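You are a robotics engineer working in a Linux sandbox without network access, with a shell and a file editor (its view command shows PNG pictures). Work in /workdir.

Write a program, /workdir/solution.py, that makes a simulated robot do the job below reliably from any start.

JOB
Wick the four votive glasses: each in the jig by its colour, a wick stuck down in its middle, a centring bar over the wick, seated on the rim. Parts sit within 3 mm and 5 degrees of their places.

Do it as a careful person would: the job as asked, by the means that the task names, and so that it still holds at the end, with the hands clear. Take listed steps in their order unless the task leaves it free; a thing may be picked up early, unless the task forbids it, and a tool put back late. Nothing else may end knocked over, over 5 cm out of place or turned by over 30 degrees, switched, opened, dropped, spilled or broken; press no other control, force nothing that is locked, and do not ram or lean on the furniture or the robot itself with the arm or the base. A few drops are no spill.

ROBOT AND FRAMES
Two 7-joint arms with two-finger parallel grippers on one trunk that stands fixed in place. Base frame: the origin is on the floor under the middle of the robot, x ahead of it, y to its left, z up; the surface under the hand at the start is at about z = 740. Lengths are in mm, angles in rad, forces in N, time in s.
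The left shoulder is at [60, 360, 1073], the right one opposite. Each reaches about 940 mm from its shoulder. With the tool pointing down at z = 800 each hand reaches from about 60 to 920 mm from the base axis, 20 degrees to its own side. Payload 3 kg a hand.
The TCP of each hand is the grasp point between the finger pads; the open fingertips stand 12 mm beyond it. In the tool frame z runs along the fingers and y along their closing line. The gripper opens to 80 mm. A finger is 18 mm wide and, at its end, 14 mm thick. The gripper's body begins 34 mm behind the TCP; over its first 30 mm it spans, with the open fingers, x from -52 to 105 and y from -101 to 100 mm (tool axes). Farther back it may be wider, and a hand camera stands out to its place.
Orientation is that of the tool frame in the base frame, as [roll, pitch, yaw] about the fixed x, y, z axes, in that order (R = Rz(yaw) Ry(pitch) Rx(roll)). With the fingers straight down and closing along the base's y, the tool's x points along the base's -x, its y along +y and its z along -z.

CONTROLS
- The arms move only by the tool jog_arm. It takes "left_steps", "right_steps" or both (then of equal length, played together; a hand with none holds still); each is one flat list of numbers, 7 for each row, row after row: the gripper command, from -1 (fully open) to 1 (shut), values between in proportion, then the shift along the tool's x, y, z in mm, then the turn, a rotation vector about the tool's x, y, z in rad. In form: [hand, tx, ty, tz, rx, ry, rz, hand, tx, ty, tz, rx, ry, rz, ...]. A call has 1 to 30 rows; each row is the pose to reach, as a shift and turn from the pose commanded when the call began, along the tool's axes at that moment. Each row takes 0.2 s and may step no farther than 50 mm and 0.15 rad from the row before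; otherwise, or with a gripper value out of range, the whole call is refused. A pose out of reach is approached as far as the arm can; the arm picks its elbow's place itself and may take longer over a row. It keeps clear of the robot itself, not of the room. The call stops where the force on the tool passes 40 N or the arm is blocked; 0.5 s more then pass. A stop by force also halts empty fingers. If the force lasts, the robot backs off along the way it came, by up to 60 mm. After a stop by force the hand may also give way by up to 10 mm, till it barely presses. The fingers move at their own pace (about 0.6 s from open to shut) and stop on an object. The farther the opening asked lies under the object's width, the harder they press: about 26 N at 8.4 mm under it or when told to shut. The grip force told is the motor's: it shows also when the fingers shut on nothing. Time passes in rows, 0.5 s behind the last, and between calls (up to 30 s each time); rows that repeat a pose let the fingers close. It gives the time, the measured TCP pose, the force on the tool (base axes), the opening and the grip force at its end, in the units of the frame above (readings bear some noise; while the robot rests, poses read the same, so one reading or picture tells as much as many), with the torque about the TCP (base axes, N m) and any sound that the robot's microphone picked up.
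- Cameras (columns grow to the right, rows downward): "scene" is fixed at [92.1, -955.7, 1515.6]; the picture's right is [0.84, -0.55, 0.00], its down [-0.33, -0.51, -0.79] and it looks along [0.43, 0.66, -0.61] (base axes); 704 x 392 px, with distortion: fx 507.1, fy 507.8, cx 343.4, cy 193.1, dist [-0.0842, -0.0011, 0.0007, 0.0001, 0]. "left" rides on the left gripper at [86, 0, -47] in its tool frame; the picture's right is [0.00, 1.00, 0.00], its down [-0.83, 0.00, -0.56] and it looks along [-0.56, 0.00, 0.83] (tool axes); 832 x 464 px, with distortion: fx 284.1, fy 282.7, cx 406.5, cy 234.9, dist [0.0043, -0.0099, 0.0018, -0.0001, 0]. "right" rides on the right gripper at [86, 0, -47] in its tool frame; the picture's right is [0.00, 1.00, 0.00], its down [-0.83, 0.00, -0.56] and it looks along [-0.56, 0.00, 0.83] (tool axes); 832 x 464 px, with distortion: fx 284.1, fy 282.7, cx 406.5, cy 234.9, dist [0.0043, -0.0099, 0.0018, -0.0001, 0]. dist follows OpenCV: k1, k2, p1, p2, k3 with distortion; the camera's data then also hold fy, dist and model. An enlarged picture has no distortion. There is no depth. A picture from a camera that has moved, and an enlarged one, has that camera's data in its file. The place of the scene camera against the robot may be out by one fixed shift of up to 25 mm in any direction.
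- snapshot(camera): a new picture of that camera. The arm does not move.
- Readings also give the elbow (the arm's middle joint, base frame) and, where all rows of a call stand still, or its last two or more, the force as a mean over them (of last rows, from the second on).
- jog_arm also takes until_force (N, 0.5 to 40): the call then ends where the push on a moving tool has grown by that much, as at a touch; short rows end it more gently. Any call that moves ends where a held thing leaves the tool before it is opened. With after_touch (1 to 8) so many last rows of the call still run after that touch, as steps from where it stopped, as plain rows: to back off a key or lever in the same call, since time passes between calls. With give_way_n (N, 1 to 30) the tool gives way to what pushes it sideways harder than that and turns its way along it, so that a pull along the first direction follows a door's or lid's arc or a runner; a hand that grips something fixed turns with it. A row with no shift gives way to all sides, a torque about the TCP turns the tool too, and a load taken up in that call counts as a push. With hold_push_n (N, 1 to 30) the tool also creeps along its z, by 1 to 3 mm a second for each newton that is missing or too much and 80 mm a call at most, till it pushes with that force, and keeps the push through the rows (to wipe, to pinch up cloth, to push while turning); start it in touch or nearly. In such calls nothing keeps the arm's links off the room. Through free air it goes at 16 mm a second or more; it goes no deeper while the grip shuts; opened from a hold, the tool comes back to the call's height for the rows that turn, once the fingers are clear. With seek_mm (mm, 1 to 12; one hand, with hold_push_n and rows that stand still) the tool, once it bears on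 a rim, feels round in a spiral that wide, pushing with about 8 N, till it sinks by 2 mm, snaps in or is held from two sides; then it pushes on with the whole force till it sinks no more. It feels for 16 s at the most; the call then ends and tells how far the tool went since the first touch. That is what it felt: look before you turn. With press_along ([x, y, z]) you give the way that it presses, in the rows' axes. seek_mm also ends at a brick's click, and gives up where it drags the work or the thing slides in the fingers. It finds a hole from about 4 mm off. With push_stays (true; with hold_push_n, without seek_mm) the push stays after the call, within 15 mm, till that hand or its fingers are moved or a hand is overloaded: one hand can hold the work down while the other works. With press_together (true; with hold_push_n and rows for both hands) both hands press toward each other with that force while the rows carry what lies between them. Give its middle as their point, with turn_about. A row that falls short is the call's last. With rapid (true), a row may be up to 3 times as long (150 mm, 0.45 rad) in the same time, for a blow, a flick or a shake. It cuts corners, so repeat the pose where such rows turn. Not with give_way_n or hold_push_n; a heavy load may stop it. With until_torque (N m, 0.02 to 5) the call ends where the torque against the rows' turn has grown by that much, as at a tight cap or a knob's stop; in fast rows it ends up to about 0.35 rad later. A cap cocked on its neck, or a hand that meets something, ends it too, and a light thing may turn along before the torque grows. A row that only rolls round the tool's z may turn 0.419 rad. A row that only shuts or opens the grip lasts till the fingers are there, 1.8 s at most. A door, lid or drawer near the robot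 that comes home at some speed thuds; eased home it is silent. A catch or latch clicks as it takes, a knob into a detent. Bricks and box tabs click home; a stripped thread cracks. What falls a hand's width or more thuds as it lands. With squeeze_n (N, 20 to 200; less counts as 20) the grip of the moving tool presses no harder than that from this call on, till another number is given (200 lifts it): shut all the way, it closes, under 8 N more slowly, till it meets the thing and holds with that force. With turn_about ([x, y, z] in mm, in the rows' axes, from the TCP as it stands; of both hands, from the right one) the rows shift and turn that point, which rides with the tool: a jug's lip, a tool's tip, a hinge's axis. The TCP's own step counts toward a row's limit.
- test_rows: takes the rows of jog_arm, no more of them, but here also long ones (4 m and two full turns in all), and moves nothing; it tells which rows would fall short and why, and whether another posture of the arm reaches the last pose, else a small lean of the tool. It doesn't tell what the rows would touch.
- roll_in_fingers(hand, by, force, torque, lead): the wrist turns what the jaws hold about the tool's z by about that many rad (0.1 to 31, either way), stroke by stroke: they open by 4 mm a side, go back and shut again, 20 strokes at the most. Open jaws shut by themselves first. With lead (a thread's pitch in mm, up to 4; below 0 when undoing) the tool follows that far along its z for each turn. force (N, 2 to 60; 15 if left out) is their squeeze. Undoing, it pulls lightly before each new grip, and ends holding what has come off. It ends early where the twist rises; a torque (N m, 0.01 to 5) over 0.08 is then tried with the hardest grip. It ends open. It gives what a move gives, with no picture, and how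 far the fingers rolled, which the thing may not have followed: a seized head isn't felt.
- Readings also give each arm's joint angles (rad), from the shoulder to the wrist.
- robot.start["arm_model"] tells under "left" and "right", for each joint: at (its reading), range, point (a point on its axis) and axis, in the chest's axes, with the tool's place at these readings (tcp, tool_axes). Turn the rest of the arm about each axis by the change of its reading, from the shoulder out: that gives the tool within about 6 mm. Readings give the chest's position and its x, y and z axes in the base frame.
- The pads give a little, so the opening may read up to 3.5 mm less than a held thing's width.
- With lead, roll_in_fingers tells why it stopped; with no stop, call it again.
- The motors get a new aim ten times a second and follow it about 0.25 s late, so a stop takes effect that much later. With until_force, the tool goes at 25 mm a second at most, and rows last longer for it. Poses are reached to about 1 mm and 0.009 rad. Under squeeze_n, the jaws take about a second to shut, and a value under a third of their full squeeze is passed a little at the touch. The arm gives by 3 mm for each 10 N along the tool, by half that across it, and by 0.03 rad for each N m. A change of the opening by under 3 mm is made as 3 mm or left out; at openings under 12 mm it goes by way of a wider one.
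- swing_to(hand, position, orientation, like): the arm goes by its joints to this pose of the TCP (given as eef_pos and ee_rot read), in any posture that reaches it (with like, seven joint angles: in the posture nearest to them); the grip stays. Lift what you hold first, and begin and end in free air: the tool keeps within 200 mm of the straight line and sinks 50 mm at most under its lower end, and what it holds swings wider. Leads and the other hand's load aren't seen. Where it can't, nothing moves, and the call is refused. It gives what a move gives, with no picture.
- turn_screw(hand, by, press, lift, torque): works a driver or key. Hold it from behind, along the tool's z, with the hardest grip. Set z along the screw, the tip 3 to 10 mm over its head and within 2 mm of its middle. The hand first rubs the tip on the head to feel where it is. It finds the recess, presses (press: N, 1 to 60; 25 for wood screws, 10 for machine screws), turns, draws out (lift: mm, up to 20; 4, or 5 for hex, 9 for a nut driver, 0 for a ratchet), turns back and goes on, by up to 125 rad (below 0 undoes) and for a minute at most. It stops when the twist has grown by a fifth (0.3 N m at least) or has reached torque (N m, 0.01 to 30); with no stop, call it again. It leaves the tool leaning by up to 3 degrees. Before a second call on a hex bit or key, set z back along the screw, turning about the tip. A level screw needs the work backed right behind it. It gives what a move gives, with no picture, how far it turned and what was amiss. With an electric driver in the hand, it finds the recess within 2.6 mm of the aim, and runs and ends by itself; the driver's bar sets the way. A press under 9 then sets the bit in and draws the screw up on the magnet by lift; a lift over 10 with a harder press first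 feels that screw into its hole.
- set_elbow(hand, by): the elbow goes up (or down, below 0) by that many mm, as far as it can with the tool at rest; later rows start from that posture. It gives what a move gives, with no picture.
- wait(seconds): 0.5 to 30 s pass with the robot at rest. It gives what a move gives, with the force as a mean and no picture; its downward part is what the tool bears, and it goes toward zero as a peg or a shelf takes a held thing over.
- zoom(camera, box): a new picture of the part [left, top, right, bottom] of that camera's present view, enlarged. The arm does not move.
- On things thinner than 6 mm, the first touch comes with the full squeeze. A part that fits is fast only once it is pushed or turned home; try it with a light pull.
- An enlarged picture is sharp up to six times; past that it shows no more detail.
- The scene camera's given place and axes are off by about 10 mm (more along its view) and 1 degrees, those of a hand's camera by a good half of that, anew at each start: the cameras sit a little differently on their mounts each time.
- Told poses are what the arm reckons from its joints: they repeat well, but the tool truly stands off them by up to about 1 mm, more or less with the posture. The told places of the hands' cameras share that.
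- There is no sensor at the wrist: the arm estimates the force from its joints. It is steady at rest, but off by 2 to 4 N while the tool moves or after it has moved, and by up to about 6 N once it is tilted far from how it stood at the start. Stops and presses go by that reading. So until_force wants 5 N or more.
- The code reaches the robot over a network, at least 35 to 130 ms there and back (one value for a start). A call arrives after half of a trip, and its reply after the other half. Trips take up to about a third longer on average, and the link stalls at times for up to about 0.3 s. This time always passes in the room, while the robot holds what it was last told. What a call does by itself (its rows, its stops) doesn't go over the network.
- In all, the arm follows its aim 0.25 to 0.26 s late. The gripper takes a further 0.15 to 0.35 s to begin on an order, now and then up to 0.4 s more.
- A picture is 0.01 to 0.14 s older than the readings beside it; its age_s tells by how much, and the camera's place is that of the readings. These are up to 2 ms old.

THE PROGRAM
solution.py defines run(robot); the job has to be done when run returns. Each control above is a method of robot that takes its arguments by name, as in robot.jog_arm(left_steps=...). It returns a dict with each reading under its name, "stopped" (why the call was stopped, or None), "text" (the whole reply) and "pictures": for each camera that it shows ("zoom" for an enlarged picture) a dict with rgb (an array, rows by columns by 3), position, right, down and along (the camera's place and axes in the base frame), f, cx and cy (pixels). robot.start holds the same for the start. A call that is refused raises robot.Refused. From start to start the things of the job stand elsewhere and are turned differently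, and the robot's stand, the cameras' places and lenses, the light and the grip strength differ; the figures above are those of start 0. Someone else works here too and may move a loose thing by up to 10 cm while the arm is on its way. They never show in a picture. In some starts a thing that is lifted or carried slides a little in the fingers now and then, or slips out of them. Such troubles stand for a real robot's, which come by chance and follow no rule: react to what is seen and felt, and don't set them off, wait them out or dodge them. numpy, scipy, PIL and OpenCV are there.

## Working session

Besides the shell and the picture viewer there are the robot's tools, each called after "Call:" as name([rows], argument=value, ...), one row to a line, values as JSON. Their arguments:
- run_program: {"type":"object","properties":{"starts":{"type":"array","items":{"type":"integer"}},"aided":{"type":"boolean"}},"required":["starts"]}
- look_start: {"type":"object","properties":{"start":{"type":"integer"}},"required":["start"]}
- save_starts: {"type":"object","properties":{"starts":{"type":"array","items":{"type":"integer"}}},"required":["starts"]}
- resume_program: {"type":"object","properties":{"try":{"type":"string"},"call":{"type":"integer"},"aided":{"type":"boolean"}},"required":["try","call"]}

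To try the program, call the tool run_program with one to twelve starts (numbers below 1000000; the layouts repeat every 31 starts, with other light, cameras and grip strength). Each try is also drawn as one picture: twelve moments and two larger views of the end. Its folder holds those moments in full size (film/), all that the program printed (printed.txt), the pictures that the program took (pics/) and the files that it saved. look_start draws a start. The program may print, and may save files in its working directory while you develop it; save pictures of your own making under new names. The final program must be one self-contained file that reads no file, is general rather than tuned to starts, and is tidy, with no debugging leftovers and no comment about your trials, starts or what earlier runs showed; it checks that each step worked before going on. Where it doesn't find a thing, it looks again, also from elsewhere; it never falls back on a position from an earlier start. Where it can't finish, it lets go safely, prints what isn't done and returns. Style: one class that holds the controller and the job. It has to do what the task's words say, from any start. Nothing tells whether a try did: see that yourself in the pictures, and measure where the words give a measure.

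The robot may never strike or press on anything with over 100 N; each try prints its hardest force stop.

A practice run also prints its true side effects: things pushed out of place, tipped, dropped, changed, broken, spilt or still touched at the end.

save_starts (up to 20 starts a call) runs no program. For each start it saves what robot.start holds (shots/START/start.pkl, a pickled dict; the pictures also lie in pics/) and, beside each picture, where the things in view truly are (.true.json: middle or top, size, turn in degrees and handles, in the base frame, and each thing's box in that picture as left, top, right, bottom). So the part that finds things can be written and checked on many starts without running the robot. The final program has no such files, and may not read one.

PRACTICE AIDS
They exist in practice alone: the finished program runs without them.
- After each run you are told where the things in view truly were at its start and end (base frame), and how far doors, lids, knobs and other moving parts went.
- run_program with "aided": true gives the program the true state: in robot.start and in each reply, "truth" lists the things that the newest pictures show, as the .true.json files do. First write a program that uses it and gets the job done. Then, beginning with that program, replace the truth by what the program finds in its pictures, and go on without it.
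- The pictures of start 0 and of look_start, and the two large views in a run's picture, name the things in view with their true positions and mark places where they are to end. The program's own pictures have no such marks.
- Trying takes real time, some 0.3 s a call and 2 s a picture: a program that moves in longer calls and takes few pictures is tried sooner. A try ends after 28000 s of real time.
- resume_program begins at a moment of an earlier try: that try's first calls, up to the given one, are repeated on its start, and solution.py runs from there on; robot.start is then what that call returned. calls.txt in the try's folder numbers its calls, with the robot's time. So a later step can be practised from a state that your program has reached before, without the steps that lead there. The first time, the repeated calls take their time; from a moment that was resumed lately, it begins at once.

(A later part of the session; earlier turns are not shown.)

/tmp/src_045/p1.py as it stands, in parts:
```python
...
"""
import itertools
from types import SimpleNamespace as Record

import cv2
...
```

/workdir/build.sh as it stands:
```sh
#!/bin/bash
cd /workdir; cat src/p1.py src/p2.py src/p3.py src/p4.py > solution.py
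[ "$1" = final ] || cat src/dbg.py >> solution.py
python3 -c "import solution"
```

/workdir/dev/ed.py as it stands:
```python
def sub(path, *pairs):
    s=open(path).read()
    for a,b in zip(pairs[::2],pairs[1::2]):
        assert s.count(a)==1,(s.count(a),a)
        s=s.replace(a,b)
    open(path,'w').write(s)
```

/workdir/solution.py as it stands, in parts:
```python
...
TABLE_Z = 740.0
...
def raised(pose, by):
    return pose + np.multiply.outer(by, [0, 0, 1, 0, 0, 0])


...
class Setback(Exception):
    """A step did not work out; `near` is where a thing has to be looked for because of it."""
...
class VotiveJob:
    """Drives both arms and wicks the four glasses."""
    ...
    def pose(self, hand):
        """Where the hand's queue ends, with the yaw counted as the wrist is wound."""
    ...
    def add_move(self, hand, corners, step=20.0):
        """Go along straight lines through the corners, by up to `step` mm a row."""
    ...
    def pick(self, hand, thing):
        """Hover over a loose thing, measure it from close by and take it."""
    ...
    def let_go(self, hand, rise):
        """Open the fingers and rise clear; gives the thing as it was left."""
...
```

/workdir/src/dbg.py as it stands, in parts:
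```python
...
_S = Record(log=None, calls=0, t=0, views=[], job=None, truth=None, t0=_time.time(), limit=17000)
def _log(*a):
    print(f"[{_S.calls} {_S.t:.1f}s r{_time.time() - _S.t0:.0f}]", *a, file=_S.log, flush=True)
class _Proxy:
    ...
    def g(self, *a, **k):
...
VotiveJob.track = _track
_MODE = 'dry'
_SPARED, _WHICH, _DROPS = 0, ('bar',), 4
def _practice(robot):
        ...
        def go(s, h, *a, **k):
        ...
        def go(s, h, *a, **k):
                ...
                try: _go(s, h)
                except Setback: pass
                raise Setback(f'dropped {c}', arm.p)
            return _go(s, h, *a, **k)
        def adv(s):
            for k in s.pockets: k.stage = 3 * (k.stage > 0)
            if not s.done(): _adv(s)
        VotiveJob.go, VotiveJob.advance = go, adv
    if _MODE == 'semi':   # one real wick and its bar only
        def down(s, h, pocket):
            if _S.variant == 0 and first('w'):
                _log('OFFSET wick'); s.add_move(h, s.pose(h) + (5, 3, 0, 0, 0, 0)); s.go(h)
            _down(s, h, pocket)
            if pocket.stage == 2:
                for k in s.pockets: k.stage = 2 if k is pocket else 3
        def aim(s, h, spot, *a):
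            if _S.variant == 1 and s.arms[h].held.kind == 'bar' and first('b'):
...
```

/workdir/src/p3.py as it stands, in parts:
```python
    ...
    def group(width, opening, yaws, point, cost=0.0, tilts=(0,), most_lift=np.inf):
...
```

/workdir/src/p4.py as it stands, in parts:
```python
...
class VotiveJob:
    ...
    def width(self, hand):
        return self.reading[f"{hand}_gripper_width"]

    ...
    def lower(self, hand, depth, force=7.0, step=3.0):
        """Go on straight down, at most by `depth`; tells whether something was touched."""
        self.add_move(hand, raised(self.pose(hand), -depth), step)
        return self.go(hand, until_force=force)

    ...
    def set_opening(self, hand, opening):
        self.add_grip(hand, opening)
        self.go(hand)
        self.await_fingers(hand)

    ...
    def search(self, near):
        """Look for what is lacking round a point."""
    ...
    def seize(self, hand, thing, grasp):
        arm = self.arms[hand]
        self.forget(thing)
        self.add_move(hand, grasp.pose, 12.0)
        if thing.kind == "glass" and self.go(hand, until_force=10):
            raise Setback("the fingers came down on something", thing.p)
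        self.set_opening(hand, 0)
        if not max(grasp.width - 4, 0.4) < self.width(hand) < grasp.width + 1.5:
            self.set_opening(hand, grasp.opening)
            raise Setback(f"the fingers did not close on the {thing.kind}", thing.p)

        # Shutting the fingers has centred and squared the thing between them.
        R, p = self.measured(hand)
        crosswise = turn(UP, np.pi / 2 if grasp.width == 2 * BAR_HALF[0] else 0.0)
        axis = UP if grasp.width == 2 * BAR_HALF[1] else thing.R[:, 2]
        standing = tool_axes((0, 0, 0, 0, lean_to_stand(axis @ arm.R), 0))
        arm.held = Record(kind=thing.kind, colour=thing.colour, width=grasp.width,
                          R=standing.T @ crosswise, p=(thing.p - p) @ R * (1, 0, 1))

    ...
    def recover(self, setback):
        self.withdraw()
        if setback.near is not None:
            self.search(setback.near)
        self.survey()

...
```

```bash
cd /workdir && python3 - <<'E'
import sys; sys.path.insert(0,'dev')
from ed import sub
sub('src/dbg.py',"_MODE = 'dry'","_MODE = 'far'",
"    if _MODE == 'semi':   # one real",'''    if _MODE == 'far':   # after the glasses, the farthest bar is lifted and put back several times
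        _S.limit = 1500
        def far(s):
            for n in range(6):
                bar = max((t for t in s.loose if t.kind == 'bar'), key=lambda t: np.linalg.norm(t.p - s.arms['right'].shoulder))
                try:
                    s.pick('right', bar); s.add_move('right', raised(s.pose('right'), 25)); s.go('right')
                    s.add_move('right', raised(s.pose('right'), -24), 8.0); s.go('right')
                    t = s.let_go('right', 48); t.p[2] = TABLE_Z; s.loose.append(t); _log('FAR ok', n)
                except Setback as e:
                    _log('FAR bad', n, e); print('far grasp', n, e); break
            raise Setback('practice over')
        VotiveJob.bring_bars_near = far
    if _MODE == 'semi':   # one real''')
E
cat /tmp/solution_045.py src/dbg.py > solution.py && python3 -c "import solution"; python3 -c "print([(s,s%31) for s in (608,639,670,701,763,794,629,660,691,634,665,696)])"
```

```text
[(608, 19), (639, 19), (670, 19), (701, 19), (763, 19), (794, 19), (629, 9), (660, 9), (691, 9), (634, 14), (665, 14), (696, 14)]
```

Call:
run_program(starts=[608,639,670,701,763,794,629,660,691,634], aided=true)

```text
start 608: the program crashed; ended at 453 s after 312 calls; force stops 0; side effects: none; picture: runs/047_start608/film.png
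truly, at the start (base frame, mm): green votive glass middle [741.0, 220.0, 771.0], turned -64.0 degrees; votive wick middle [679.0, -405.0, 790.0], turned -77.0 degrees; centring bar middle [469.0, -425.0, 748.0], turned 23.0 degrees; pink votive glass middle [476.0, 30.0, 771.0], turned -152.0 degrees; votive wick middle [731.0, -393.0, 790.0], turned -77.0 degrees; centring bar middle [545.0, -527.0, 748.0], turned -71.0 degrees; blue votive glass middle [548.0, 207.0, 771.0], turned -39.0 degrees; votive wick middle [784.0, -380.0, 790.0], turned -77.0 degrees; centring bar middle [719.0, -510.0, 748.0], turned -68.0 degrees; yellow votive glass middle [723.0, 43.0, 771.0], turned 12.0 degrees; votive wick middle [836.0, -368.0, 790.0], turned -77.0 degrees; centring bar middle [883.0, -566.0, 748.0], turned -70.0 degrees; release board middle [757.0, -387.0, 742.0], turned -77.0 degrees; leaflet middle [935.0, -47.0, 873.0], turned -86.0 degrees
truly, at the end (base frame, mm): green votive glass middle [621.0, -27.0, 779.0], turned -84.0 degrees; votive wick middle [679.0, -405.0, 790.0], turned -77.0 degrees; centring bar middle [469.0, -425.0, 748.0], turned 23.0 degrees; pink votive glass middle [621.0, -111.0, 779.0], turned -173.0 degrees; votive wick middle [731.0, -393.0, 790.0], turned -77.0 degrees; centring bar middle [545.0, -527.0, 748.0], turned -71.0 degrees; blue votive glass middle [621.0, -195.0, 779.0], turned -89.0 degrees; votive wick middle [784.0, -380.0, 790.0], turned -77.0 degrees; centring bar middle [719.0, -510.0, 748.0], turned -68.0 degrees; yellow votive glass middle [621.0, -279.0, 779.0], turned -9.0 degrees; votive wick middle [836.0, -368.0, 790.0], turned -77.0 degrees; centring bar middle [894.0, -562.0, 748.0], turned -73.0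 degrees; release board middle [757.0, -387.0, 742.0], turned -77.0 degrees; red ribbon reel middle [990.0, -881.0, 753.0], turned -90.0 degrees; tin lid middle [680.0, -946.0, 746.0], turned -90.0 degrees
Trying again: practice over.
Trying again: practice over.
Trying again: practice over.
Giving up: practice over.
Not done: yellow wick stuck down, yellow bar on the rim, blue wick stuck down, blue bar on the rim, pink wick stuck down, pink bar on the rim, green wick stuck down, green bar on the rim.
Traceback (most recent call last):
  File "solution.py", line 1846, in run
    raise RuntimeError('practice build: finished, but not meant to stand as the delivered program')
RuntimeError: practice build: finished, but not meant to stand as the delivered program

start 639: the program crashed; ended at 417 s after 298 calls; force stops 0; side effects: none; picture: runs/047_start639/film.png
truly, at the start (base frame, mm): green votive glass middle [741.0, 220.0, 771.0], turned -64.0 degrees; votive wick middle [679.0, -405.0, 790.0], turned -77.0 degrees; centring bar middle [470.0, -425.0, 748.0], turned 23.0 degrees; pink votive glass middle [476.0, 30.0, 771.0], turned -152.0 degrees; votive wick middle [731.0, -392.0, 790.0], turned -77.0 degrees; centring bar middle [545.0, -527.0, 748.0], turned -71.0 degrees; blue votive glass middle [548.0, 207.0, 771.0], turned -39.0 degrees; votive wick middle [784.0, -380.0, 790.0], turned -77.0 degrees; centring bar middle [719.0, -510.0, 748.0], turned -68.0 degrees; yellow votive glass middle [723.0, 43.0, 771.0], turned 12.0 degrees; votive wick middle [837.0, -368.0, 790.0], turned -77.0 degrees; centring bar middle [883.0, -566.0, 748.0], turned -70.0 degrees; leaflet middle [935.0, -47.0, 873.0], turned -86.0 degrees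; release board middle [757.0, -386.0, 742.0], turned -77.0 degrees
truly, at the end (base frame, mm): green votive glass middle [620.0, -26.0, 779.0], turned -84.0 degrees; votive wick middle [679.0, -405.0, 790.0], turned -77.0 degrees; centring bar middle [470.0, -425.0, 748.0], turned 23.0 degrees; pink votive glass middle [620.0, -112.0, 779.0], turned -173.0 degrees; votive wick middle [731.0, -392.0, 790.0], turned -77.0 degrees; centring bar middle [545.0, -527.0, 748.0], turned -71.0 degrees; blue votive glass middle [620.0, -195.0, 779.0], turned -90.0 degrees; votive wick middle [784.0, -380.0, 790.0], turned -77.0 degrees; centring bar middle [719.0, -510.0, 748.0], turned -68.0 degrees; yellow votive glass middle [621.0, -279.0, 779.0], turned -9.0 degrees; votive wick middle [837.0, -368.0, 790.0], turned -77.0 degrees; centring bar middle [881.0, -567.0, 748.0], turned -57.0 degrees; release board middle [757.0, -386.0, 742.0], turned -77.0 degrees; red ribbon reel middle [990.0, -881.0, 753.0], turned -90.0 degrees; green ribbon reel middle [1005.0, -976.0, 753.0], turned -90.0 degrees; tin lid middle [680.0, -946.0, 746.0], turned -90.0 degrees
Trying again: practice over.
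Trying again: practice over.
Trying again: practice over.
Giving up: practice over.
Not done: yellow wick stuck down, yellow bar on the rim, blue wick stuck down, blue bar on the rim, pink wick stuck down, pink bar on the rim, green wick stuck down, green bar on the rim.
Traceback (most recent call last):
  File "solution.py", line 1846, in run
    raise RuntimeError('practice build: finished, but not meant to stand as the delivered program')
RuntimeError: practice build: finished, but not meant to stand as the delivered program

start 670: the program crashed; ended at 499 s after 326 calls; force stops 0; side effects: none; picture: runs/047_start670/film.png
truly, at the start (base frame, mm): green votive glass middle [741.0, 220.0, 771.0], turned -64.0 degrees; votive wick middle [679.0, -405.0, 790.0], turned -77.0 degrees; centring bar middle [470.0, -425.0, 748.0], turned 23.0 degrees; pink votive glass middle [476.0, 30.0, 771.0], turned -152.0 degrees; votive wick middle [731.0, -392.0, 790.0], turned -77.0 degrees; centring bar middle [545.0, -527.0, 748.0], turned -71.0 degrees; blue votive glass middle [548.0, 207.0, 771.0], turned -39.0 degrees; votive wick middle [784.0, -380.0, 790.0], turned -77.0 degrees; centring bar middle [719.0, -510.0, 748.0], turned -68.0 degrees; yellow votive glass middle [723.0, 43.0, 771.0], turned 12.0 degrees; votive wick middle [837.0, -368.0, 790.0], turned -77.0 degrees; centring bar middle [883.0, -566.0, 748.0], turned -70.0 degrees
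truly, at the end (base frame, mm): green votive glass middle [621.0, -27.0, 779.0], turned -84.0 degrees; votive wick middle [679.0, -405.0, 790.0], turned -77.0 degrees; centring bar middle [470.0, -425.0, 748.0], turned 23.0 degrees; pink votive glass middle [621.0, -111.0, 779.0], turned -154.0 degrees; votive wick middle [731.0, -392.0, 790.0], turned -77.0 degrees; centring bar middle [545.0, -527.0, 748.0], turned -71.0 degrees; blue votive glass middle [620.0, -194.0, 779.0], turned -89.0 degrees; votive wick middle [784.0, -380.0, 790.0], turned -77.0 degrees; centring bar middle [719.0, -510.0, 748.0], turned -68.0 degrees; yellow votive glass middle [621.0, -279.0, 779.0], turned -8.0 degrees; votive wick middle [837.0, -368.0, 790.0], turned -77.0 degrees; centring bar middle [911.0, -550.0, 748.0], turned -71.0 degrees; release board middle [757.0, -386.0, 742.0], turned -77.0 degrees; red ribbon reel middle [990.0, -881.0, 753.0], turned -90.0 degrees
Trying again: a glass is no longer where it was seen.
Trying again: practice over.
Trying again: practice over.
Trying again: practice over.
Giving up: practice over.
Not done: yellow wick stuck down, yellow bar on the rim, blue wick stuck down, blue bar on the rim, pink wick stuck down, pink bar on the rim, green wick stuck down, green bar on the rim.
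Traceback (most recent call last):
  File "solution.py", line 1846, in run
    raise RuntimeError('practice build: finished, but not meant to stand as the delivered program')
RuntimeError: practice build: finished, but not meant to stand as the delivered program

start 701: the program crashed; ended at 503 s after 334 calls; force stops 0; side effects: none; picture: runs/047_start701/film.png
truly, at the start (base frame, mm): green votive glass middle [741.0, 220.0, 771.0], turned -64.0 degrees; votive wick middle [679.0, -405.0, 790.0], turned -77.0 degrees; centring bar middle [469.0, -425.0, 748.0], turned 23.0 degrees; pink votive glass middle [476.0, 30.0, 771.0], turned -152.0 degrees; votive wick middle [731.0, -393.0, 790.0], turned -77.0 degrees; centring bar middle [545.0, -527.0, 748.0], turned -71.0 degrees; blue votive glass middle [548.0, 207.0, 771.0], turned -39.0 degrees; votive wick middle [784.0, -380.0, 790.0], turned -77.0 degrees; centring bar middle [719.0, -510.0, 748.0], turned -68.0 degrees; yellow votive glass middle [723.0, 43.0, 771.0], turned 12.0 degrees; votive wick middle [836.0, -368.0, 790.0], turned -77.0 degrees; centring bar middle [883.0, -566.0, 748.0], turned -70.0 degrees; release board middle [757.0, -387.0, 742.0], turned -77.0 degrees; leaflet middle [935.0, -47.0, 873.0], turned -86.0 degrees
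truly, at the end (base frame, mm): green votive glass middle [620.0, -27.0, 779.0], turned -84.0 degrees; votive wick middle [679.0, -405.0, 790.0], turned -77.0 degrees; centring bar middle [469.0, -425.0, 748.0], turned 23.0 degrees; pink votive glass middle [621.0, -111.0, 779.0], turned -172.0 degrees; votive wick middle [731.0, -393.0, 790.0], turned -77.0 degrees; centring bar middle [545.0, -527.0, 748.0], turned -71.0 degrees; blue votive glass middle [621.0, -195.0, 779.0], turned -89.0 degrees; votive wick middle [784.0, -380.0, 790.0], turned -77.0 degrees; centring bar middle [719.0, -510.0, 748.0], turned -68.0 degrees; yellow votive glass middle [621.0, -279.0, 779.0], turned -8.0 degrees; votive wick middle [836.0, -368.0, 790.0], turned -77.0 degrees; centring bar middle [909.0, -557.0, 748.0], turned -69.0 degrees; release board middle [757.0, -387.0, 742.0], turned -77.0 degrees; red ribbon reel middle [990.0, -881.0, 753.0], turned -90.0 degrees
Trying again: practice over.
Trying again: practice over.
Trying again: practice over.
Giving up: practice over.
Not done: yellow wick stuck down, yellow bar on the rim, blue wick stuck down, blue bar on the rim, pink wick stuck down, pink bar on the rim, green wick stuck down, green bar on the rim.
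Traceback (most recent call last):
  File "solution.py", line 1846, in run
    raise RuntimeError('practice build: finished, but not meant to stand as the delivered program')
RuntimeError: practice build: finished, but not meant to stand as the delivered program

start 763: the program crashed; ended at 470 s after 316 calls; force stops 0; side effects: none; picture: runs/047_start763/film.png
truly, at the start (base frame, mm): green votive glass middle [741.0, 220.0, 771.0], turned -64.0 degrees; votive wick middle [679.0, -405.0, 790.0], turned -77.0 degrees; centring bar middle [469.0, -425.0, 748.0], turned 23.0 degrees; pink votive glass middle [476.0, 30.0, 771.0], turned -152.0 degrees; votive wick middle [731.0, -393.0, 790.0], turned -77.0 degrees; centring bar middle [545.0, -527.0, 748.0], turned -71.0 degrees; blue votive glass middle [548.0, 207.0, 771.0], turned -39.0 degrees; votive wick middle [784.0, -380.0, 790.0], turned -77.0 degrees; centring bar middle [719.0, -510.0, 748.0], turned -68.0 degrees; yellow votive glass middle [723.0, 43.0, 771.0], turned 12.0 degrees; votive wick middle [836.0, -368.0, 790.0], turned -77.0 degrees; centring bar middle [883.0, -566.0, 748.0], turned -70.0 degrees; leaflet middle [935.0, -47.0, 873.0], turned -86.0 degrees; release board middle [757.0, -387.0, 742.0], turned -77.0 degrees
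truly, at the end (base frame, mm): green votive glass middle [621.0, -27.0, 779.0], turned -84.0 degrees; votive wick middle [679.0, -405.0, 790.0], turned -77.0 degrees; centring bar middle [469.0, -425.0, 748.0], turned 23.0 degrees; pink votive glass middle [621.0, -111.0, 779.0], turned -173.0 degrees; votive wick middle [731.0, -393.0, 790.0], turned -77.0 degrees; centring bar middle [545.0, -527.0, 748.0], turned -71.0 degrees; blue votive glass middle [621.0, -195.0, 779.0], turned -90.0 degrees; votive wick middle [784.0, -380.0, 790.0], turned -77.0 degrees; centring bar middle [719.0, -510.0, 748.0], turned -68.0 degrees; yellow votive glass middle [621.0, -279.0, 779.0], turned -8.0 degrees; votive wick middle [836.0, -368.0, 790.0], turned -77.0 degrees; centring bar middle [892.0, -557.0, 748.0], turned -75.0 degrees; release board middle [757.0, -387.0, 742.0], turned -77.0 degrees; red ribbon reel middle [990.0, -881.0, 753.0], turned -90.0 degrees; green ribbon reel middle [1005.0, -976.0, 753.0], turned -90.0 degrees; tin lid middle [680.0, -946.0, 746.0], turned -90.0 degrees
Trying again: practice over.
Trying again: practice over.
Trying again: practice over.
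Giving up: practice over.
Not done: yellow wick stuck down, yellow bar on the rim, blue wick stuck down, blue bar on the rim, pink wick stuck down, pink bar on the rim, green wick stuck down, green bar on the rim.
Traceback (most recent call last):
  File "solution.py", line 1846, in run
    raise RuntimeError('practice build: finished, but not meant to stand as the delivered program')
RuntimeError: practice build: finished, but not meant to stand as the delivered program

start 794: the program crashed; ended at 440 s after 312 calls; force stops 0; side effects: none; picture: runs/047_start794/film.png
truly, at the start (base frame, mm): green votive glass middle [741.0, 220.0, 771.0], turned -64.0 degrees; votive wick middle [679.0, -405.0, 790.0], turned -77.0 degrees; centring bar middle [469.0, -425.0, 748.0], turned 23.0 degrees; pink votive glass middle [476.0, 30.0, 771.0], turned -152.0 degrees; votive wick middle [731.0, -393.0, 790.0], turned -77.0 degrees; centring bar middle [545.0, -527.0, 748.0], turned -71.0 degrees; blue votive glass middle [548.0, 207.0, 771.0], turned -39.0 degrees; votive wick middle [784.0, -380.0, 790.0], turned -77.0 degrees; centring bar middle [719.0, -510.0, 748.0], turned -68.0 degrees; yellow votive glass middle [723.0, 43.0, 771.0], turned 12.0 degrees; votive wick middle [836.0, -368.0, 790.0], turned -77.0 degrees; centring bar middle [883.0, -566.0, 748.0], turned -70.0 degrees; release board middle [757.0, -387.0, 742.0], turned -77.0 degrees; leaflet middle [935.0, -47.0, 873.0], turned -86.0 degrees
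truly, at the end (base frame, mm): green votive glass middle [620.0, -26.0, 779.0], turned -85.0 degrees; votive wick middle [679.0, -405.0, 790.0], turned -77.0 degrees; centring bar middle [469.0, -425.0, 748.0], turned 23.0 degrees; pink votive glass middle [621.0, -111.0, 779.0], turned -173.0 degrees; votive wick middle [731.0, -393.0, 790.0], turned -77.0 degrees; centring bar middle [545.0, -527.0, 748.0], turned -71.0 degrees; blue votive glass middle [621.0, -195.0, 779.0], turned -89.0 degrees; votive wick middle [784.0, -380.0, 790.0], turned -77.0 degrees; centring bar middle [719.0, -510.0, 748.0], turned -68.0 degrees; yellow votive glass middle [621.0, -279.0, 779.0], turned -8.0 degrees; votive wick middle [836.0, -368.0, 790.0], turned -77.0 degrees; centring bar middle [905.0, -559.0, 748.0], turned -72.0 degrees; release board middle [757.0, -387.0, 742.0], turned -77.0 degrees
Trying again: practice over.
Trying again: practice over.
Trying again: practice over.
Giving up: practice over.
Not done: yellow wick stuck down, yellow bar on the rim, blue wick stuck down, blue bar on the rim, pink wick stuck down, pink bar on the rim, green wick stuck down, green bar on the rim.
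Traceback (most recent call last):
  File "solution.py", line 1846, in run
    raise RuntimeError('practice build: finished, but not meant to stand as the delivered program')
RuntimeError: practice build: finished, but not meant to stand as the delivered program

start 629: the program crashed; ended at 449 s after 317 calls; force stops 0; side effects: none; picture: runs/047_start629/film.png
truly, at the start (base frame, mm): green votive glass middle [791.0, 180.0, 771.0], turned 42.0 degrees; votive wick middle [683.0, -428.0, 790.0], turned -84.0 degrees; centring bar middle [585.0, -496.0, 748.0], turned -8.0 degrees; pink votive glass middle [524.0, 149.0, 771.0], turned -156.0 degrees; votive wick middle [737.0, -423.0, 790.0], turned -84.0 degrees; centring bar middle [609.0, -572.0, 748.0], turned -172.0 degrees; blue votive glass middle [688.0, 240.0, 771.0], turned -63.0 degrees; votive wick middle [790.0, -418.0, 790.0], turned -84.0 degrees; centring bar middle [706.0, -518.0, 748.0], turned -100.0 degrees; yellow votive glass middle [659.0, 128.0, 771.0], turned -29.0 degrees; votive wick middle [844.0, -413.0, 790.0], turned -84.0 degrees; centring bar middle [886.0, -509.0, 748.0], turned -174.0 degrees; release board middle [762.0, -421.0, 742.0], turned -84.0 degrees; leaflet middle [994.0, -120.0, 873.0], turned -93.0 degrees
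truly, at the end (base frame, mm): green votive glass middle [671.0, -27.0, 779.0], turned 23.0 degrees; votive wick middle [683.0, -428.0, 790.0], turned -84.0 degrees; centring bar middle [585.0, -496.0, 748.0], turned -8.0 degrees; pink votive glass middle [671.0, -111.0, 779.0], turned -175.0 degrees; votive wick middle [737.0, -423.0, 790.0], turned -84.0 degrees; centring bar middle [609.0, -572.0, 748.0], turned -172.0 degrees; votive wick middle [790.0, -418.0, 790.0], turned -84.0 degrees; centring bar middle [706.0, -518.0, 748.0], turned -100.0 degrees; yellow votive glass middle [671.0, -280.0, 779.0], turned -70.0 degrees; votive wick middle [844.0, -413.0, 790.0], turned -84.0 degrees; centring bar middle [888.0, -509.0, 748.0], turned 164.0 degrees; release board middle [762.0, -421.0, 742.0], turned -84.0 degrees; leaflet middle [994.0, -120.0, 873.0], turned -93.0 degrees; red ribbon reel middle [1040.0, -881.0, 753.0], turned -90.0 degrees
Trying again: a glass slipped out of the fingers.
Trying again: practice over.
Trying again: practice over.
Trying again: practice over.
Giving up: practice over.
Not done: yellow wick stuck down, yellow bar on the rim, blue wick stuck down, blue bar on the rim, pink wick stuck down, pink bar on the rim, green wick stuck down, green bar on the rim.
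Traceback (most recent call last):
  File "solution.py", line 1846, in run
    raise RuntimeError('practice build: finished, but not meant to stand as the delivered program')
RuntimeError: practice build: finished, but not meant to stand as the delivered program

start 660: the program crashed; ended at 473 s after 330 calls; force stops 0; side effects: none; picture: runs/047_start660/film.png
truly, at the start (base frame, mm): green votive glass middle [791.0, 180.0, 771.0], turned 42.0 degrees; votive wick middle [683.0, -428.0, 790.0], turned -84.0 degrees; centring bar middle [585.0, -496.0, 748.0], turned -8.0 degrees; pink votive glass middle [524.0, 149.0, 771.0], turned -156.0 degrees; votive wick middle [737.0, -423.0, 790.0], turned -84.0 degrees; centring bar middle [609.0, -572.0, 748.0], turned -172.0 degrees; blue votive glass middle [688.0, 240.0, 771.0], turned -63.0 degrees; votive wick middle [790.0, -418.0, 790.0], turned -84.0 degrees; centring bar middle [706.0, -518.0, 748.0], turned -100.0 degrees; yellow votive glass middle [659.0, 128.0, 771.0], turned -29.0 degrees; votive wick middle [844.0, -413.0, 790.0], turned -84.0 degrees; centring bar middle [886.0, -509.0, 748.0], turned -174.0 degrees
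truly, at the end (base frame, mm): green votive glass middle [671.0, -27.0, 779.0], turned 22.0 degrees; votive wick middle [683.0, -428.0, 790.0], turned -84.0 degrees; centring bar middle [585.0, -496.0, 748.0], turned -8.0 degrees; pink votive glass middle [671.0, -111.0, 779.0], turned -175.0 degrees; votive wick middle [737.0, -423.0, 790.0], turned -84.0 degrees; centring bar middle [609.0, -572.0, 748.0], turned -172.0 degrees; blue votive glass middle [671.0, -195.0, 779.0], turned -114.0 degrees; votive wick middle [790.0, -418.0, 790.0], turned -84.0 degrees; centring bar middle [706.0, -518.0, 748.0], turned -100.0 degrees; yellow votive glass middle [671.0, -279.0, 779.0], turned -69.0 degrees; votive wick middle [844.0, -413.0, 790.0], turned -84.0 degrees; centring bar middle [885.0, -516.0, 748.0], turned 160.0 degrees; release board middle [762.0, -421.0, 742.0], turned -84.0 degrees; red ribbon reel middle [1040.0, -881.0, 753.0], turned -90.0 degrees; leaflet middle [994.0, -120.0, 873.0], turned -93.0 degrees
Trying again: a glass is no longer where it was seen.
Trying again: practice over.
Trying again: practice over.
Trying again: practice over.
Giving up: practice over.
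Not done: yellow wick stuck down, yellow bar on the rim, blue wick stuck down, blue bar on the rim, pink wick stuck down, pink bar on the rim, green wick stuck down, green bar on the rim.
Traceback (most recent call last):
  File "solution.py", line 1846, in run
    raise RuntimeError('practice build: finished, but not meant to stand as the delivered program')
RuntimeError: practice build: finished, but not meant to stand as the delivered program

start 691: the program crashed; ended at 412 s after 306 calls; force stops 0; side effects: none; picture: runs/047_start691/film.png
truly, at the start (base frame, mm): green votive glass middle [791.0, 180.0, 771.0], turned 42.0 degrees; votive wick middle [683.0, -428.0, 790.0], turned -84.0 degrees; centring bar middle [585.0, -496.0, 748.0], turned -8.0 degrees; pink votive glass middle [524.0, 149.0, 771.0], turned -156.0 degrees; votive wick middle [737.0, -423.0, 790.0], turned -84.0 degrees; centring bar middle [609.0, -572.0, 748.0], turned -172.0 degrees; blue votive glass middle [688.0, 240.0, 771.0], turned -63.0 degrees; votive wick middle [790.0, -418.0, 790.0], turned -84.0 degrees; centring bar middle [706.0, -518.0, 748.0], turned -100.0 degrees; yellow votive glass middle [659.0, 128.0, 771.0], turned -29.0 degrees; votive wick middle [844.0, -413.0, 790.0], turned -84.0 degrees; centring bar middle [886.0, -509.0, 748.0], turned -174.0 degrees
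truly, at the end (base frame, mm): green votive glass middle [671.0, -27.0, 779.0], turned 22.0 degrees; votive wick middle [683.0, -428.0, 790.0], turned -84.0 degrees; centring bar middle [585.0, -496.0, 748.0], turned -8.0 degrees; pink votive glass middle [671.0, -111.0, 779.0], turned -175.0 degrees; votive wick middle [737.0, -423.0, 790.0], turned -84.0 degrees; centring bar middle [609.0, -572.0, 748.0], turned -172.0 degrees; votive wick middle [790.0, -418.0, 790.0], turned -84.0 degrees; centring bar middle [706.0, -518.0, 748.0], turned -100.0 degrees; yellow votive glass middle [671.0, -279.0, 779.0], turned -70.0 degrees; votive wick middle [844.0, -413.0, 790.0], turned -84.0 degrees; centring bar middle [883.0, -509.0, 748.0], turned 155.0 degrees; release board middle [762.0, -421.0, 742.0], turned -84.0 degrees; leaflet middle [994.0, -120.0, 873.0], turned -93.0 degrees; red ribbon reel middle [1040.0, -881.0, 753.0], turned -90.0 degrees
Trying again: practice over.
Trying again: practice over.
Trying again: practice over.
Giving up: practice over.
Not done: yellow wick stuck down, yellow bar on the rim, blue wick stuck down, blue bar on the rim, pink wick stuck down, pink bar on the rim, green wick stuck down, green bar on the rim.
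Traceback (most recent call last):
  File "solution.py", line 1846, in run
    raise RuntimeError('practice build: finished, but not meant to stand as the delivered program')
RuntimeError: practice build: finished, but not meant to stand as the delivered program

start 634: the program crashed; ended at 235 s after 144 calls; force stops 1, the hardest at 40 N; side effects: none; picture: runs/047_start634/film.png
truly, at the start (base frame, mm): green votive glass middle [853.0, 109.0, 771.0], turned -113.0 degrees; votive wick middle [565.0, -423.0, 790.0], turned -108.0 degrees; centring bar middle [591.0, -587.0, 748.0], turned -167.0 degrees; pink votive glass middle [585.0, 54.0, 771.0], turned 86.0 degrees; votive wick middle [616.0, -439.0, 790.0], turned -108.0 degrees; centring bar middle [690.0, -625.0, 748.0], turned -75.0 degrees; blue votive glass middle [670.0, 166.0, 771.0], turned -63.0 degrees; votive wick middle [668.0, -456.0, 790.0], turned -108.0 degrees; centring bar middle [841.0, -457.0, 748.0], turned -74.0 degrees; yellow votive glass middle [746.0, 19.0, 771.0], turned -180.0 degrees; votive wick middle [719.0, -472.0, 790.0], turned -108.0 degrees; centring bar middle [846.0, -613.0, 748.0], turned -97.0 degrees; leaflet middle [903.0, -177.0, 873.0], turned -86.0 degrees; release board middle [641.0, -447.0, 742.0], turned -108.0 degrees
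truly, at the end (base frame, mm): green votive glass middle [670.0, -77.0, 779.0], turned -133.0 degrees; votive wick middle [565.0, -423.0, 790.0], turned -108.0 degrees; centring bar middle [591.0, -587.0, 748.0], turned -167.0 degrees; pink votive glass middle [671.0, -161.0, 779.0], turned 66.0 degrees; votive wick middle [616.0, -439.0, 790.0], turned -108.0 degrees; centring bar middle [690.0, -625.0, 748.0], turned -75.0 degrees; blue votive glass middle [670.0, -245.0, 779.0], turned -103.0 degrees; votive wick middle [668.0, -456.0, 790.0], turned -108.0 degrees; centring bar middle [841.0, -457.0, 748.0], turned -74.0 degrees; yellow votive glass middle [671.0, -329.0, 779.0], turned 161.0 degrees; votive wick middle [719.0, -472.0, 790.0], turned -108.0 degrees; centring bar middle [903.0, -602.0, 749.0], turned -106.0 degrees; release board middle [641.0, -447.0, 742.0], turned -108.0 degrees; red ribbon reel middle [1040.0, -931.0, 753.0], turned -90.0 degrees; leaflet middle [903.0, -177.0, 873.0], turned -86.0 degrees; tin lid middle [730.0, -996.0, 746.0], turned -90.0 degrees
far grasp 1 the right arm did not get there (stopped in row 5 (right hand): the force on the tool passed its limit at 40 N (the readings are from after the stop); the commanded pose is now the measured one)
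Trying again: practice over.
far grasp 0 the right hand cannot get at a bar
Trying again: practice over.
far grasp 0 the right hand cannot get at a bar
Trying again: practice over.
far grasp 0 the right hand cannot get at a bar
Giving up: practice over.
Not done: yellow wick stuck down, yellow bar on the rim, blue wick stuck down, blue bar on the rim, pink wick stuck down, pink bar on the rim, green wick stuck down, green bar on the rim.
Traceback (most recent call last):
  File "solution.py", line 1846, in run
    raise RuntimeError('practice build: finished, but not meant to stand as the delivered program')
RuntimeError: practice build: finished, but not meant to stand as the delivered program
```

```bash
cd /workdir; grep -B12 -A3 "passed its limit" runs/047_start634/log.txt | head -24 | cut -c1-330; python3 - <<'E'
import glob,re,numpy as np,collections
C=collections.defaultdict(list)
for f in sorted(glob.glob('runs/047_*/log.txt')):
    L=open(f).read().split('\n')
    for i,l in enumerate(L):
        m=re.search(r'picked \[([^\]]*)\].* w (\S+)',l)
        if m:
            p=np.array(m.group(1).split(),float); w=float(m.group(2))
            if 10<w<25 or w>60:
                J=[x for x in L[i-3:i] if '  jog' in x][-1]; a,b=re.search(r'\[([^\[]*)\] F \[([^\]]*)\]',J).groups()
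                C[(round(w/18),abs(round(np.degrees(p[5]))))].append((float(a.split(',')[2])-p[2],float(b.split(',')[2])))
for k,v in sorted(C.items()): print(k,len(v),np.mean(v,0).round(2),np.max(v,0).round(2))
T=[]
for f in glob.glob('runs/047_*/log.txt'):
    for l in open(f):
        m=re.match(r'\[(\d+) \S+ r(\d+)\]',l)
        if m and int(m.group(1))>=100: T.append(int(m.group(2))); break
print('speed',np.mean(T))
E
```

```text
[121 196.1s r425]  fit as_seen bar x [-0.36  1.05 -0.  ] p [ 845.63 -613.4   740.  ] tilt 0.0 yaw 83.0 sup 0.92 ERR [-0.37 -0.4   0.  ] truetilt 0 dyaw -0.0
[122 198.7s r427]   jog right 5  [845.4, -613.8, 764.6] F [-0.4, -0.5, 5.5] w 17.2 41.0 q [-0.5   1.34  0.38  0.81 -0.42  0.85 -1.64]
[122 198.7s r427] picked [ 845.4  -613.8   764.6     1.45   -0.     -0.21] held [-0.52  0.   24.11] w 17.2
[123 199.6s r430]   jog right 2  [844.2, -613.9, 784.1] F [-0.2, -0.5, -1.6] w 17.2 41.2 q [-0.51  1.28  0.39  0.86 -0.41  0.86 -1.64]
[124 200.8s r432]   jog right 3  [845.0, -613.5, 764.5] F [-3.1, 0.4, 4.6] w 17.2 40.8 q [-0.5   1.33  0.38  0.81 -0.41  0.85 -1.64]
[124 200.8s r432] > let_go right 48
[125 202.2s r435]   jog right 1  [845.0, -613.2, 764.4] F [-1.3, 0.7, 0.4] w 30.2 0.0 q [-0.5   1.33  0.38  0.81 -0.41  0.85 -1.64]
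[126 203.3s r437]   jog right 3  [844.7, -613.9, 808.8] F [0.2, 0.8, 0.0] w 30.2 0.0 q [-0.52  1.22  0.39  0.9  -0.41  0.87 -1.63]
[126 203.3s r437] FAR ok 0
[126 203.3s r437] > pick right bar[ 849.89 -613.64  740.  ]
[127 204.8s r439]   jog right 2  [848.1, -613.3, 798.5] F [-1.0, 1.1, -0.4] w 34.2 0.0 q [-0.51  1.26  0.39  0.87 -0.4   0.86 -1.64]
[128 204.8s r441]  fit as_seen bar x [-0.93  0.22 -0.  ] p [ 848.96 -613.42  740.  ] tilt 0.0 yaw 83.0 sup 0.92 ERR [-0.04 -0.42  0.  ] truetilt 0 dyaw 0.0
[129 207.3s r445]   jog right 5  [848.0, -612.7, 764.1] F [-0.1, -0.1, 0.1] w 17.2 40.9 q [-0.49  1.35  0.37  0.79 -0.4   0.85 -1.65] MSG stops so far: 1, the hardest at 40 N MSG stopped in row 5 (right hand): the force on the tool passed its limit at 40 N (the readings are from after the stop); the commanded pose is now the mea
[129 207.3s r445] SETBACK pick the right arm did not get there (stopped in row 5 (right hand): the force on the tool passed its limit at 40 N (the readings are from after the stop); the commanded pose is now the measured one)
[129 207.3s r445] FAR bad 1 the right arm did not get there (stopped in row 5 (right hand): the force on the tool passed its limit at 40 N (the readings are from after the stop); the commanded pose is now the measured one)
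[129 207.3s r445] > recover practice over
[130 208.5s r450]   jog right 3  [848.2, -612.6, 803.5] F [-0.1, -0.7, -1.0] w 17.2 40.4 q [-0.51  1.25  0.38  0.88 -0.39  0.87 -1.64] MSG stops so far: 1, the hardest at 40 N
[130 208.5s r450] > survey
(1, 0) 83 [0.04 1.03] [0.52 3.1 ]
(1, 8) 1 [-0.19  0.5 ] [-0.19  0.5 ]
(1, 12) 74 [0.74 2.49] [1.42 6.  ]
(4, 0) 59 [ 0.03 -0.  ] [0.43 2.3 ]
speed 348.1
```

```bash
cd /workdir && cp /tmp/src_045/p[1-4].py src/ && python3 - <<'E'
import sys; sys.path.insert(0,'dev')
from ed import sub
sub('src/p1.py','import itertools\n','import itertools\nfrom contextlib import suppress\n')
sub('src/p4.py','''        self.set_opening(hand, 0)
        if not max(grasp.width - 4, 0.4) < self.width(hand) < grasp.width + 1.5:
''','''        with suppress(Setback):  # The fingers may hold the thing even if the call is stopped.
            self.set_opening(hand, 0)
        if not (max(grasp.width - 4, 0.4) < self.width(hand) < grasp.width + 1.5
                and np.linalg.norm(arm.p - grasp.pose[:3]) < 8):
''')
sub('src/dbg.py','''            for n in range(6):
                bar = max(''','''            for n in range(14):
                _S.deeper = (0, 1.5, 2.5, 3.5, 5, 7, 10)[n % 7]; _log('DEEPER', _S.deeper)
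                bar = max(''',
'''                    _log('FAR bad', n, e); print('far grasp', n, e); break
            raise Setback('practice over')
''','''                    _log('FAR bad', n, e); print('far grasp', n, e); s.recover(e)
            raise ValueError('practice over')
        _seize = VotiveJob.seize
        def seize(s, h, t, g):
            if t.kind == 'bar': g.pose = raised(g.pose, -_S.deeper)
            _seize(s, h, t, g)
        VotiveJob.seize = seize
''',
'''s.add_move('right', raised(s.pose('right'), -24), 8.0); s.go('right')''','''s.lower('right', 24 - min(_S.deeper, 2), step=6.0)''')
E
./build.sh
```

```text
(no output)
```

Call:
run_program(starts=[634,608,665,629], aided=true)

```text
start 634: the program crashed; ended at 404 s after 264 calls; force stops 3, the hardest at 40 N; side effects: none; picture: runs/048_start634/film.png
truly, at the start (base frame, mm): green votive glass middle [853.0, 109.0, 771.0], turned -113.0 degrees; votive wick middle [565.0, -423.0, 790.0], turned -108.0 degrees; centring bar middle [591.0, -587.0, 748.0], turned -167.0 degrees; pink votive glass middle [585.0, 54.0, 771.0], turned 86.0 degrees; votive wick middle [616.0, -439.0, 790.0], turned -108.0 degrees; centring bar middle [690.0, -625.0, 748.0], turned -75.0 degrees; blue votive glass middle [670.0, 166.0, 771.0], turned -63.0 degrees; votive wick middle [668.0, -456.0, 790.0], turned -108.0 degrees; centring bar middle [841.0, -457.0, 748.0], turned -74.0 degrees; yellow votive glass middle [746.0, 19.0, 771.0], turned -180.0 degrees; votive wick middle [719.0, -472.0, 790.0], turned -108.0 degrees; centring bar middle [846.0, -613.0, 748.0], turned -97.0 degrees; leaflet middle [903.0, -177.0, 873.0], turned -86.0 degrees; release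 board middle [641.0, -447.0, 742.0], turned -108.0 degrees
truly, at the end (base frame, mm): green votive glass middle [671.0, -77.0, 779.0], turned -133.0 degrees; votive wick middle [565.0, -423.0, 790.0], turned -108.0 degrees; centring bar middle [591.0, -587.0, 748.0], turned -167.0 degrees; pink votive glass middle [671.0, -161.0, 779.0], turned 66.0 degrees; votive wick middle [616.0, -439.0, 790.0], turned -108.0 degrees; centring bar middle [690.0, -625.0, 748.0], turned -75.0 degrees; blue votive glass middle [669.0, -245.0, 779.0], turned -103.0 degrees; votive wick middle [668.0, -456.0, 790.0], turned -108.0 degrees; centring bar middle [841.0, -457.0, 748.0], turned -74.0 degrees; yellow votive glass middle [671.0, -329.0, 779.0], turned 161.0 degrees; votive wick middle [719.0, -472.0, 790.0], turned -108.0 degrees; centring bar middle [880.0, -673.0, 748.0], turned -99.0 degrees; release board middle [641.0, -447.0, 742.0], turned -108.0 degrees; tin lid middle [730.0, -996.0, 746.0], turned -90.0 degrees
far grasp 4 the fingers did not close on the bar
far grasp 6 the fingers did not close on the bar
far grasp 11 the fingers did not close on the bar
far grasp 12 a bar is no longer where it was seen
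far grasp 13 the fingers did not close on the bar
Giving up: practice over.
Not done: yellow wick stuck down, yellow bar on the rim, blue wick stuck down, blue bar on the rim, pink wick stuck down, pink bar on the rim, green wick stuck down, green bar on the rim.
Traceback (most recent call last):
  File "solution.py", line 1855, in run
    raise RuntimeError('practice build: finished, but not meant to stand as the delivered program')
RuntimeError: practice build: finished, but not meant to stand as the delivered program

start 608: the program crashed; ended at 436 s after 279 calls; force stops 4, the hardest at 40 N; side effects: none; picture: runs/048_start608/film.png
truly, at the start (base frame, mm): green votive glass middle [741.0, 220.0, 771.0], turned -64.0 degrees; votive wick middle [679.0, -405.0, 790.0], turned -77.0 degrees; centring bar middle [469.0, -425.0, 748.0], turned 23.0 degrees; pink votive glass middle [476.0, 30.0, 771.0], turned -152.0 degrees; votive wick middle [731.0, -393.0, 790.0], turned -77.0 degrees; centring bar middle [545.0, -527.0, 748.0], turned -71.0 degrees; blue votive glass middle [548.0, 207.0, 771.0], turned -39.0 degrees; votive wick middle [784.0, -380.0, 790.0], turned -77.0 degrees; centring bar middle [719.0, -510.0, 748.0], turned -68.0 degrees; yellow votive glass middle [723.0, 43.0, 771.0], turned 12.0 degrees; votive wick middle [836.0, -368.0, 790.0], turned -77.0 degrees; centring bar middle [883.0, -566.0, 748.0], turned -70.0 degrees; release board middle [757.0, -387.0, 742.0], turned -77.0 degrees; leaflet middle [935.0, -47.0, 873.0], turned -86.0 degrees
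truly, at the end (base frame, mm): green votive glass middle [621.0, -27.0, 779.0], turned -84.0 degrees; votive wick middle [679.0, -405.0, 790.0], turned -77.0 degrees; centring bar middle [469.0, -425.0, 748.0], turned 23.0 degrees; pink votive glass middle [621.0, -111.0, 779.0], turned -173.0 degrees; votive wick middle [731.0, -393.0, 790.0], turned -77.0 degrees; centring bar middle [545.0, -527.0, 748.0], turned -71.0 degrees; blue votive glass middle [621.0, -195.0, 779.0], turned -87.0 degrees; votive wick middle [784.0, -380.0, 790.0], turned -77.0 degrees; centring bar middle [719.0, -510.0, 748.0], turned -68.0 degrees; yellow votive glass middle [619.0, -279.0, 779.0], turned -8.0 degrees; votive wick middle [836.0, -368.0, 790.0], turned -77.0 degrees; centring bar middle [885.0, -564.0, 748.0], turned -77.0 degrees; release board middle [757.0, -387.0, 742.0], turned -77.0 degrees; red ribbon reel middle [990.0, -881.0, 753.0], turned -90.0 degrees
Trying again: a glass is no longer where it was seen.
far grasp 5 the fingers did not close on the bar
far grasp 6 the fingers did not close on the bar
far grasp 10 the fingers did not close on the bar
far grasp 13 the fingers did not close on the bar
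Giving up: practice over.
Not done: yellow wick stuck down, yellow bar on the rim, blue wick stuck down, blue bar on the rim, pink wick stuck down, pink bar on the rim, green wick stuck down, green bar on the rim.
Traceback (most recent call last):
  File "solution.py", line 1855, in run
    raise RuntimeError('practice build: finished, but not meant to stand as the delivered program')
RuntimeError: practice build: finished, but not meant to stand as the delivered program

start 665: the program crashed; ended at 433 s after 271 calls; force stops 2, the hardest at 40 N; side effects: none; picture: runs/048_start665/film.png
truly, at the start (base frame, mm): green votive glass middle [853.0, 109.0, 771.0], turned -113.0 degrees; votive wick middle [565.0, -423.0, 790.0], turned -108.0 degrees; centring bar middle [591.0, -587.0, 748.0], turned -167.0 degrees; pink votive glass middle [585.0, 54.0, 771.0], turned 86.0 degrees; votive wick middle [616.0, -439.0, 790.0], turned -108.0 degrees; centring bar middle [690.0, -625.0, 748.0], turned -75.0 degrees; blue votive glass middle [670.0, 166.0, 771.0], turned -63.0 degrees; votive wick middle [668.0, -456.0, 790.0], turned -108.0 degrees; centring bar middle [841.0, -457.0, 748.0], turned -74.0 degrees; yellow votive glass middle [746.0, 19.0, 771.0], turned -180.0 degrees; votive wick middle [719.0, -472.0, 790.0], turned -108.0 degrees; centring bar middle [846.0, -613.0, 748.0], turned -97.0 degrees; release board middle [641.0, -447.0, 742.0], turned -108.0 degrees; leaflet middle [903.0, -177.0, 873.0], turned -86.0 degrees
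truly, at the end (base frame, mm): green votive glass middle [670.0, -77.0, 779.0], turned -133.0 degrees; votive wick middle [565.0, -423.0, 790.0], turned -108.0 degrees; centring bar middle [591.0, -587.0, 748.0], turned -167.0 degrees; pink votive glass middle [671.0, -161.0, 779.0], turned 66.0 degrees; votive wick middle [616.0, -439.0, 790.0], turned -108.0 degrees; centring bar middle [690.0, -625.0, 748.0], turned -75.0 degrees; blue votive glass middle [671.0, -245.0, 779.0], turned -103.0 degrees; votive wick middle [668.0, -456.0, 790.0], turned -108.0 degrees; centring bar middle [841.0, -457.0, 748.0], turned -74.0 degrees; yellow votive glass middle [671.0, -330.0, 779.0], turned 137.0 degrees; votive wick middle [719.0, -472.0, 790.0], turned -108.0 degrees; centring bar middle [856.0, -615.0, 748.0], turned -96.0 degrees; release board middle [641.0, -447.0, 742.0], turned -108.0 degrees; leaflet middle [903.0, -177.0, 873.0], turned -86.0 degrees
Trying again: a glass is no longer where it was seen.
far grasp 10 the fingers did not close on the bar
far grasp 13 the fingers did not close on the bar
Giving up: practice over.
Not done: yellow wick stuck down, yellow bar on the rim, blue wick stuck down, blue bar on the rim, pink wick stuck down, pink bar on the rim, green wick stuck down, green bar on the rim.
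Traceback (most recent call last):
  File "solution.py", line 1855, in run
    raise RuntimeError('practice build: finished, but not meant to stand as the delivered program')
RuntimeError: practice build: finished, but not meant to stand as the delivered program

start 629: the program crashed; ended at 423 s after 278 calls; force stops 4, the hardest at 40 N; side effects: none; picture: runs/048_start629/film.png
truly, at the start (base frame, mm): green votive glass middle [791.0, 180.0, 771.0], turned 42.0 degrees; votive wick middle [683.0, -428.0, 790.0], turned -84.0 degrees; centring bar middle [585.0, -496.0, 748.0], turned -8.0 degrees; pink votive glass middle [524.0, 149.0, 771.0], turned -156.0 degrees; votive wick middle [737.0, -423.0, 790.0], turned -84.0 degrees; centring bar middle [609.0, -572.0, 748.0], turned -172.0 degrees; blue votive glass middle [688.0, 240.0, 771.0], turned -63.0 degrees; votive wick middle [790.0, -418.0, 790.0], turned -84.0 degrees; centring bar middle [706.0, -518.0, 748.0], turned -100.0 degrees; yellow votive glass middle [659.0, 128.0, 771.0], turned -29.0 degrees; votive wick middle [844.0, -413.0, 790.0], turned -84.0 degrees; centring bar middle [886.0, -509.0, 748.0], turned -174.0 degrees; release board middle [762.0, -421.0, 742.0], turned -84.0 degrees; leaflet middle [994.0, -120.0, 873.0], turned -93.0 degrees
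truly, at the end (base frame, mm): green votive glass middle [671.0, -28.0, 779.0], turned 22.0 degrees; votive wick middle [683.0, -428.0, 790.0], turned -84.0 degrees; centring bar middle [585.0, -496.0, 748.0], turned -8.0 degrees; pink votive glass middle [671.0, -111.0, 779.0], turned -176.0 degrees; votive wick middle [737.0, -423.0, 790.0], turned -84.0 degrees; centring bar middle [609.0, -572.0, 748.0], turned -172.0 degrees; blue votive glass middle [670.0, -195.0, 779.0], turned -116.0 degrees; votive wick middle [790.0, -418.0, 790.0], turned -84.0 degrees; centring bar middle [706.0, -518.0, 748.0], turned -100.0 degrees; yellow votive glass middle [671.0, -279.0, 779.0], turned -70.0 degrees; votive wick middle [844.0, -413.0, 790.0], turned -84.0 degrees; centring bar middle [881.0, -507.0, 748.0], turned 155.0 degrees; release board middle [762.0, -421.0, 742.0], turned -84.0 degrees; leaflet middle [994.0, -120.0, 873.0], turned -93.0 degrees
Trying again: a glass slipped out of the fingers.
far grasp 6 the fingers did not close on the bar
far grasp 11 the fingers did not close on the bar
far grasp 12 the fingers did not close on the bar
far grasp 13 the fingers did not close on the bar
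Giving up: practice over.
Not done: yellow wick stuck down, yellow bar on the rim, blue wick stuck down, blue bar on the rim, pink wick stuck down, pink bar on the rim, green wick stuck down, green bar on the rim.
Traceback (most recent call last):
  File "solution.py", line 1855, in run
    raise RuntimeError('practice build: finished, but not meant to stand as the delivered program')
RuntimeError: practice build: finished, but not meant to stand as the delivered program
```

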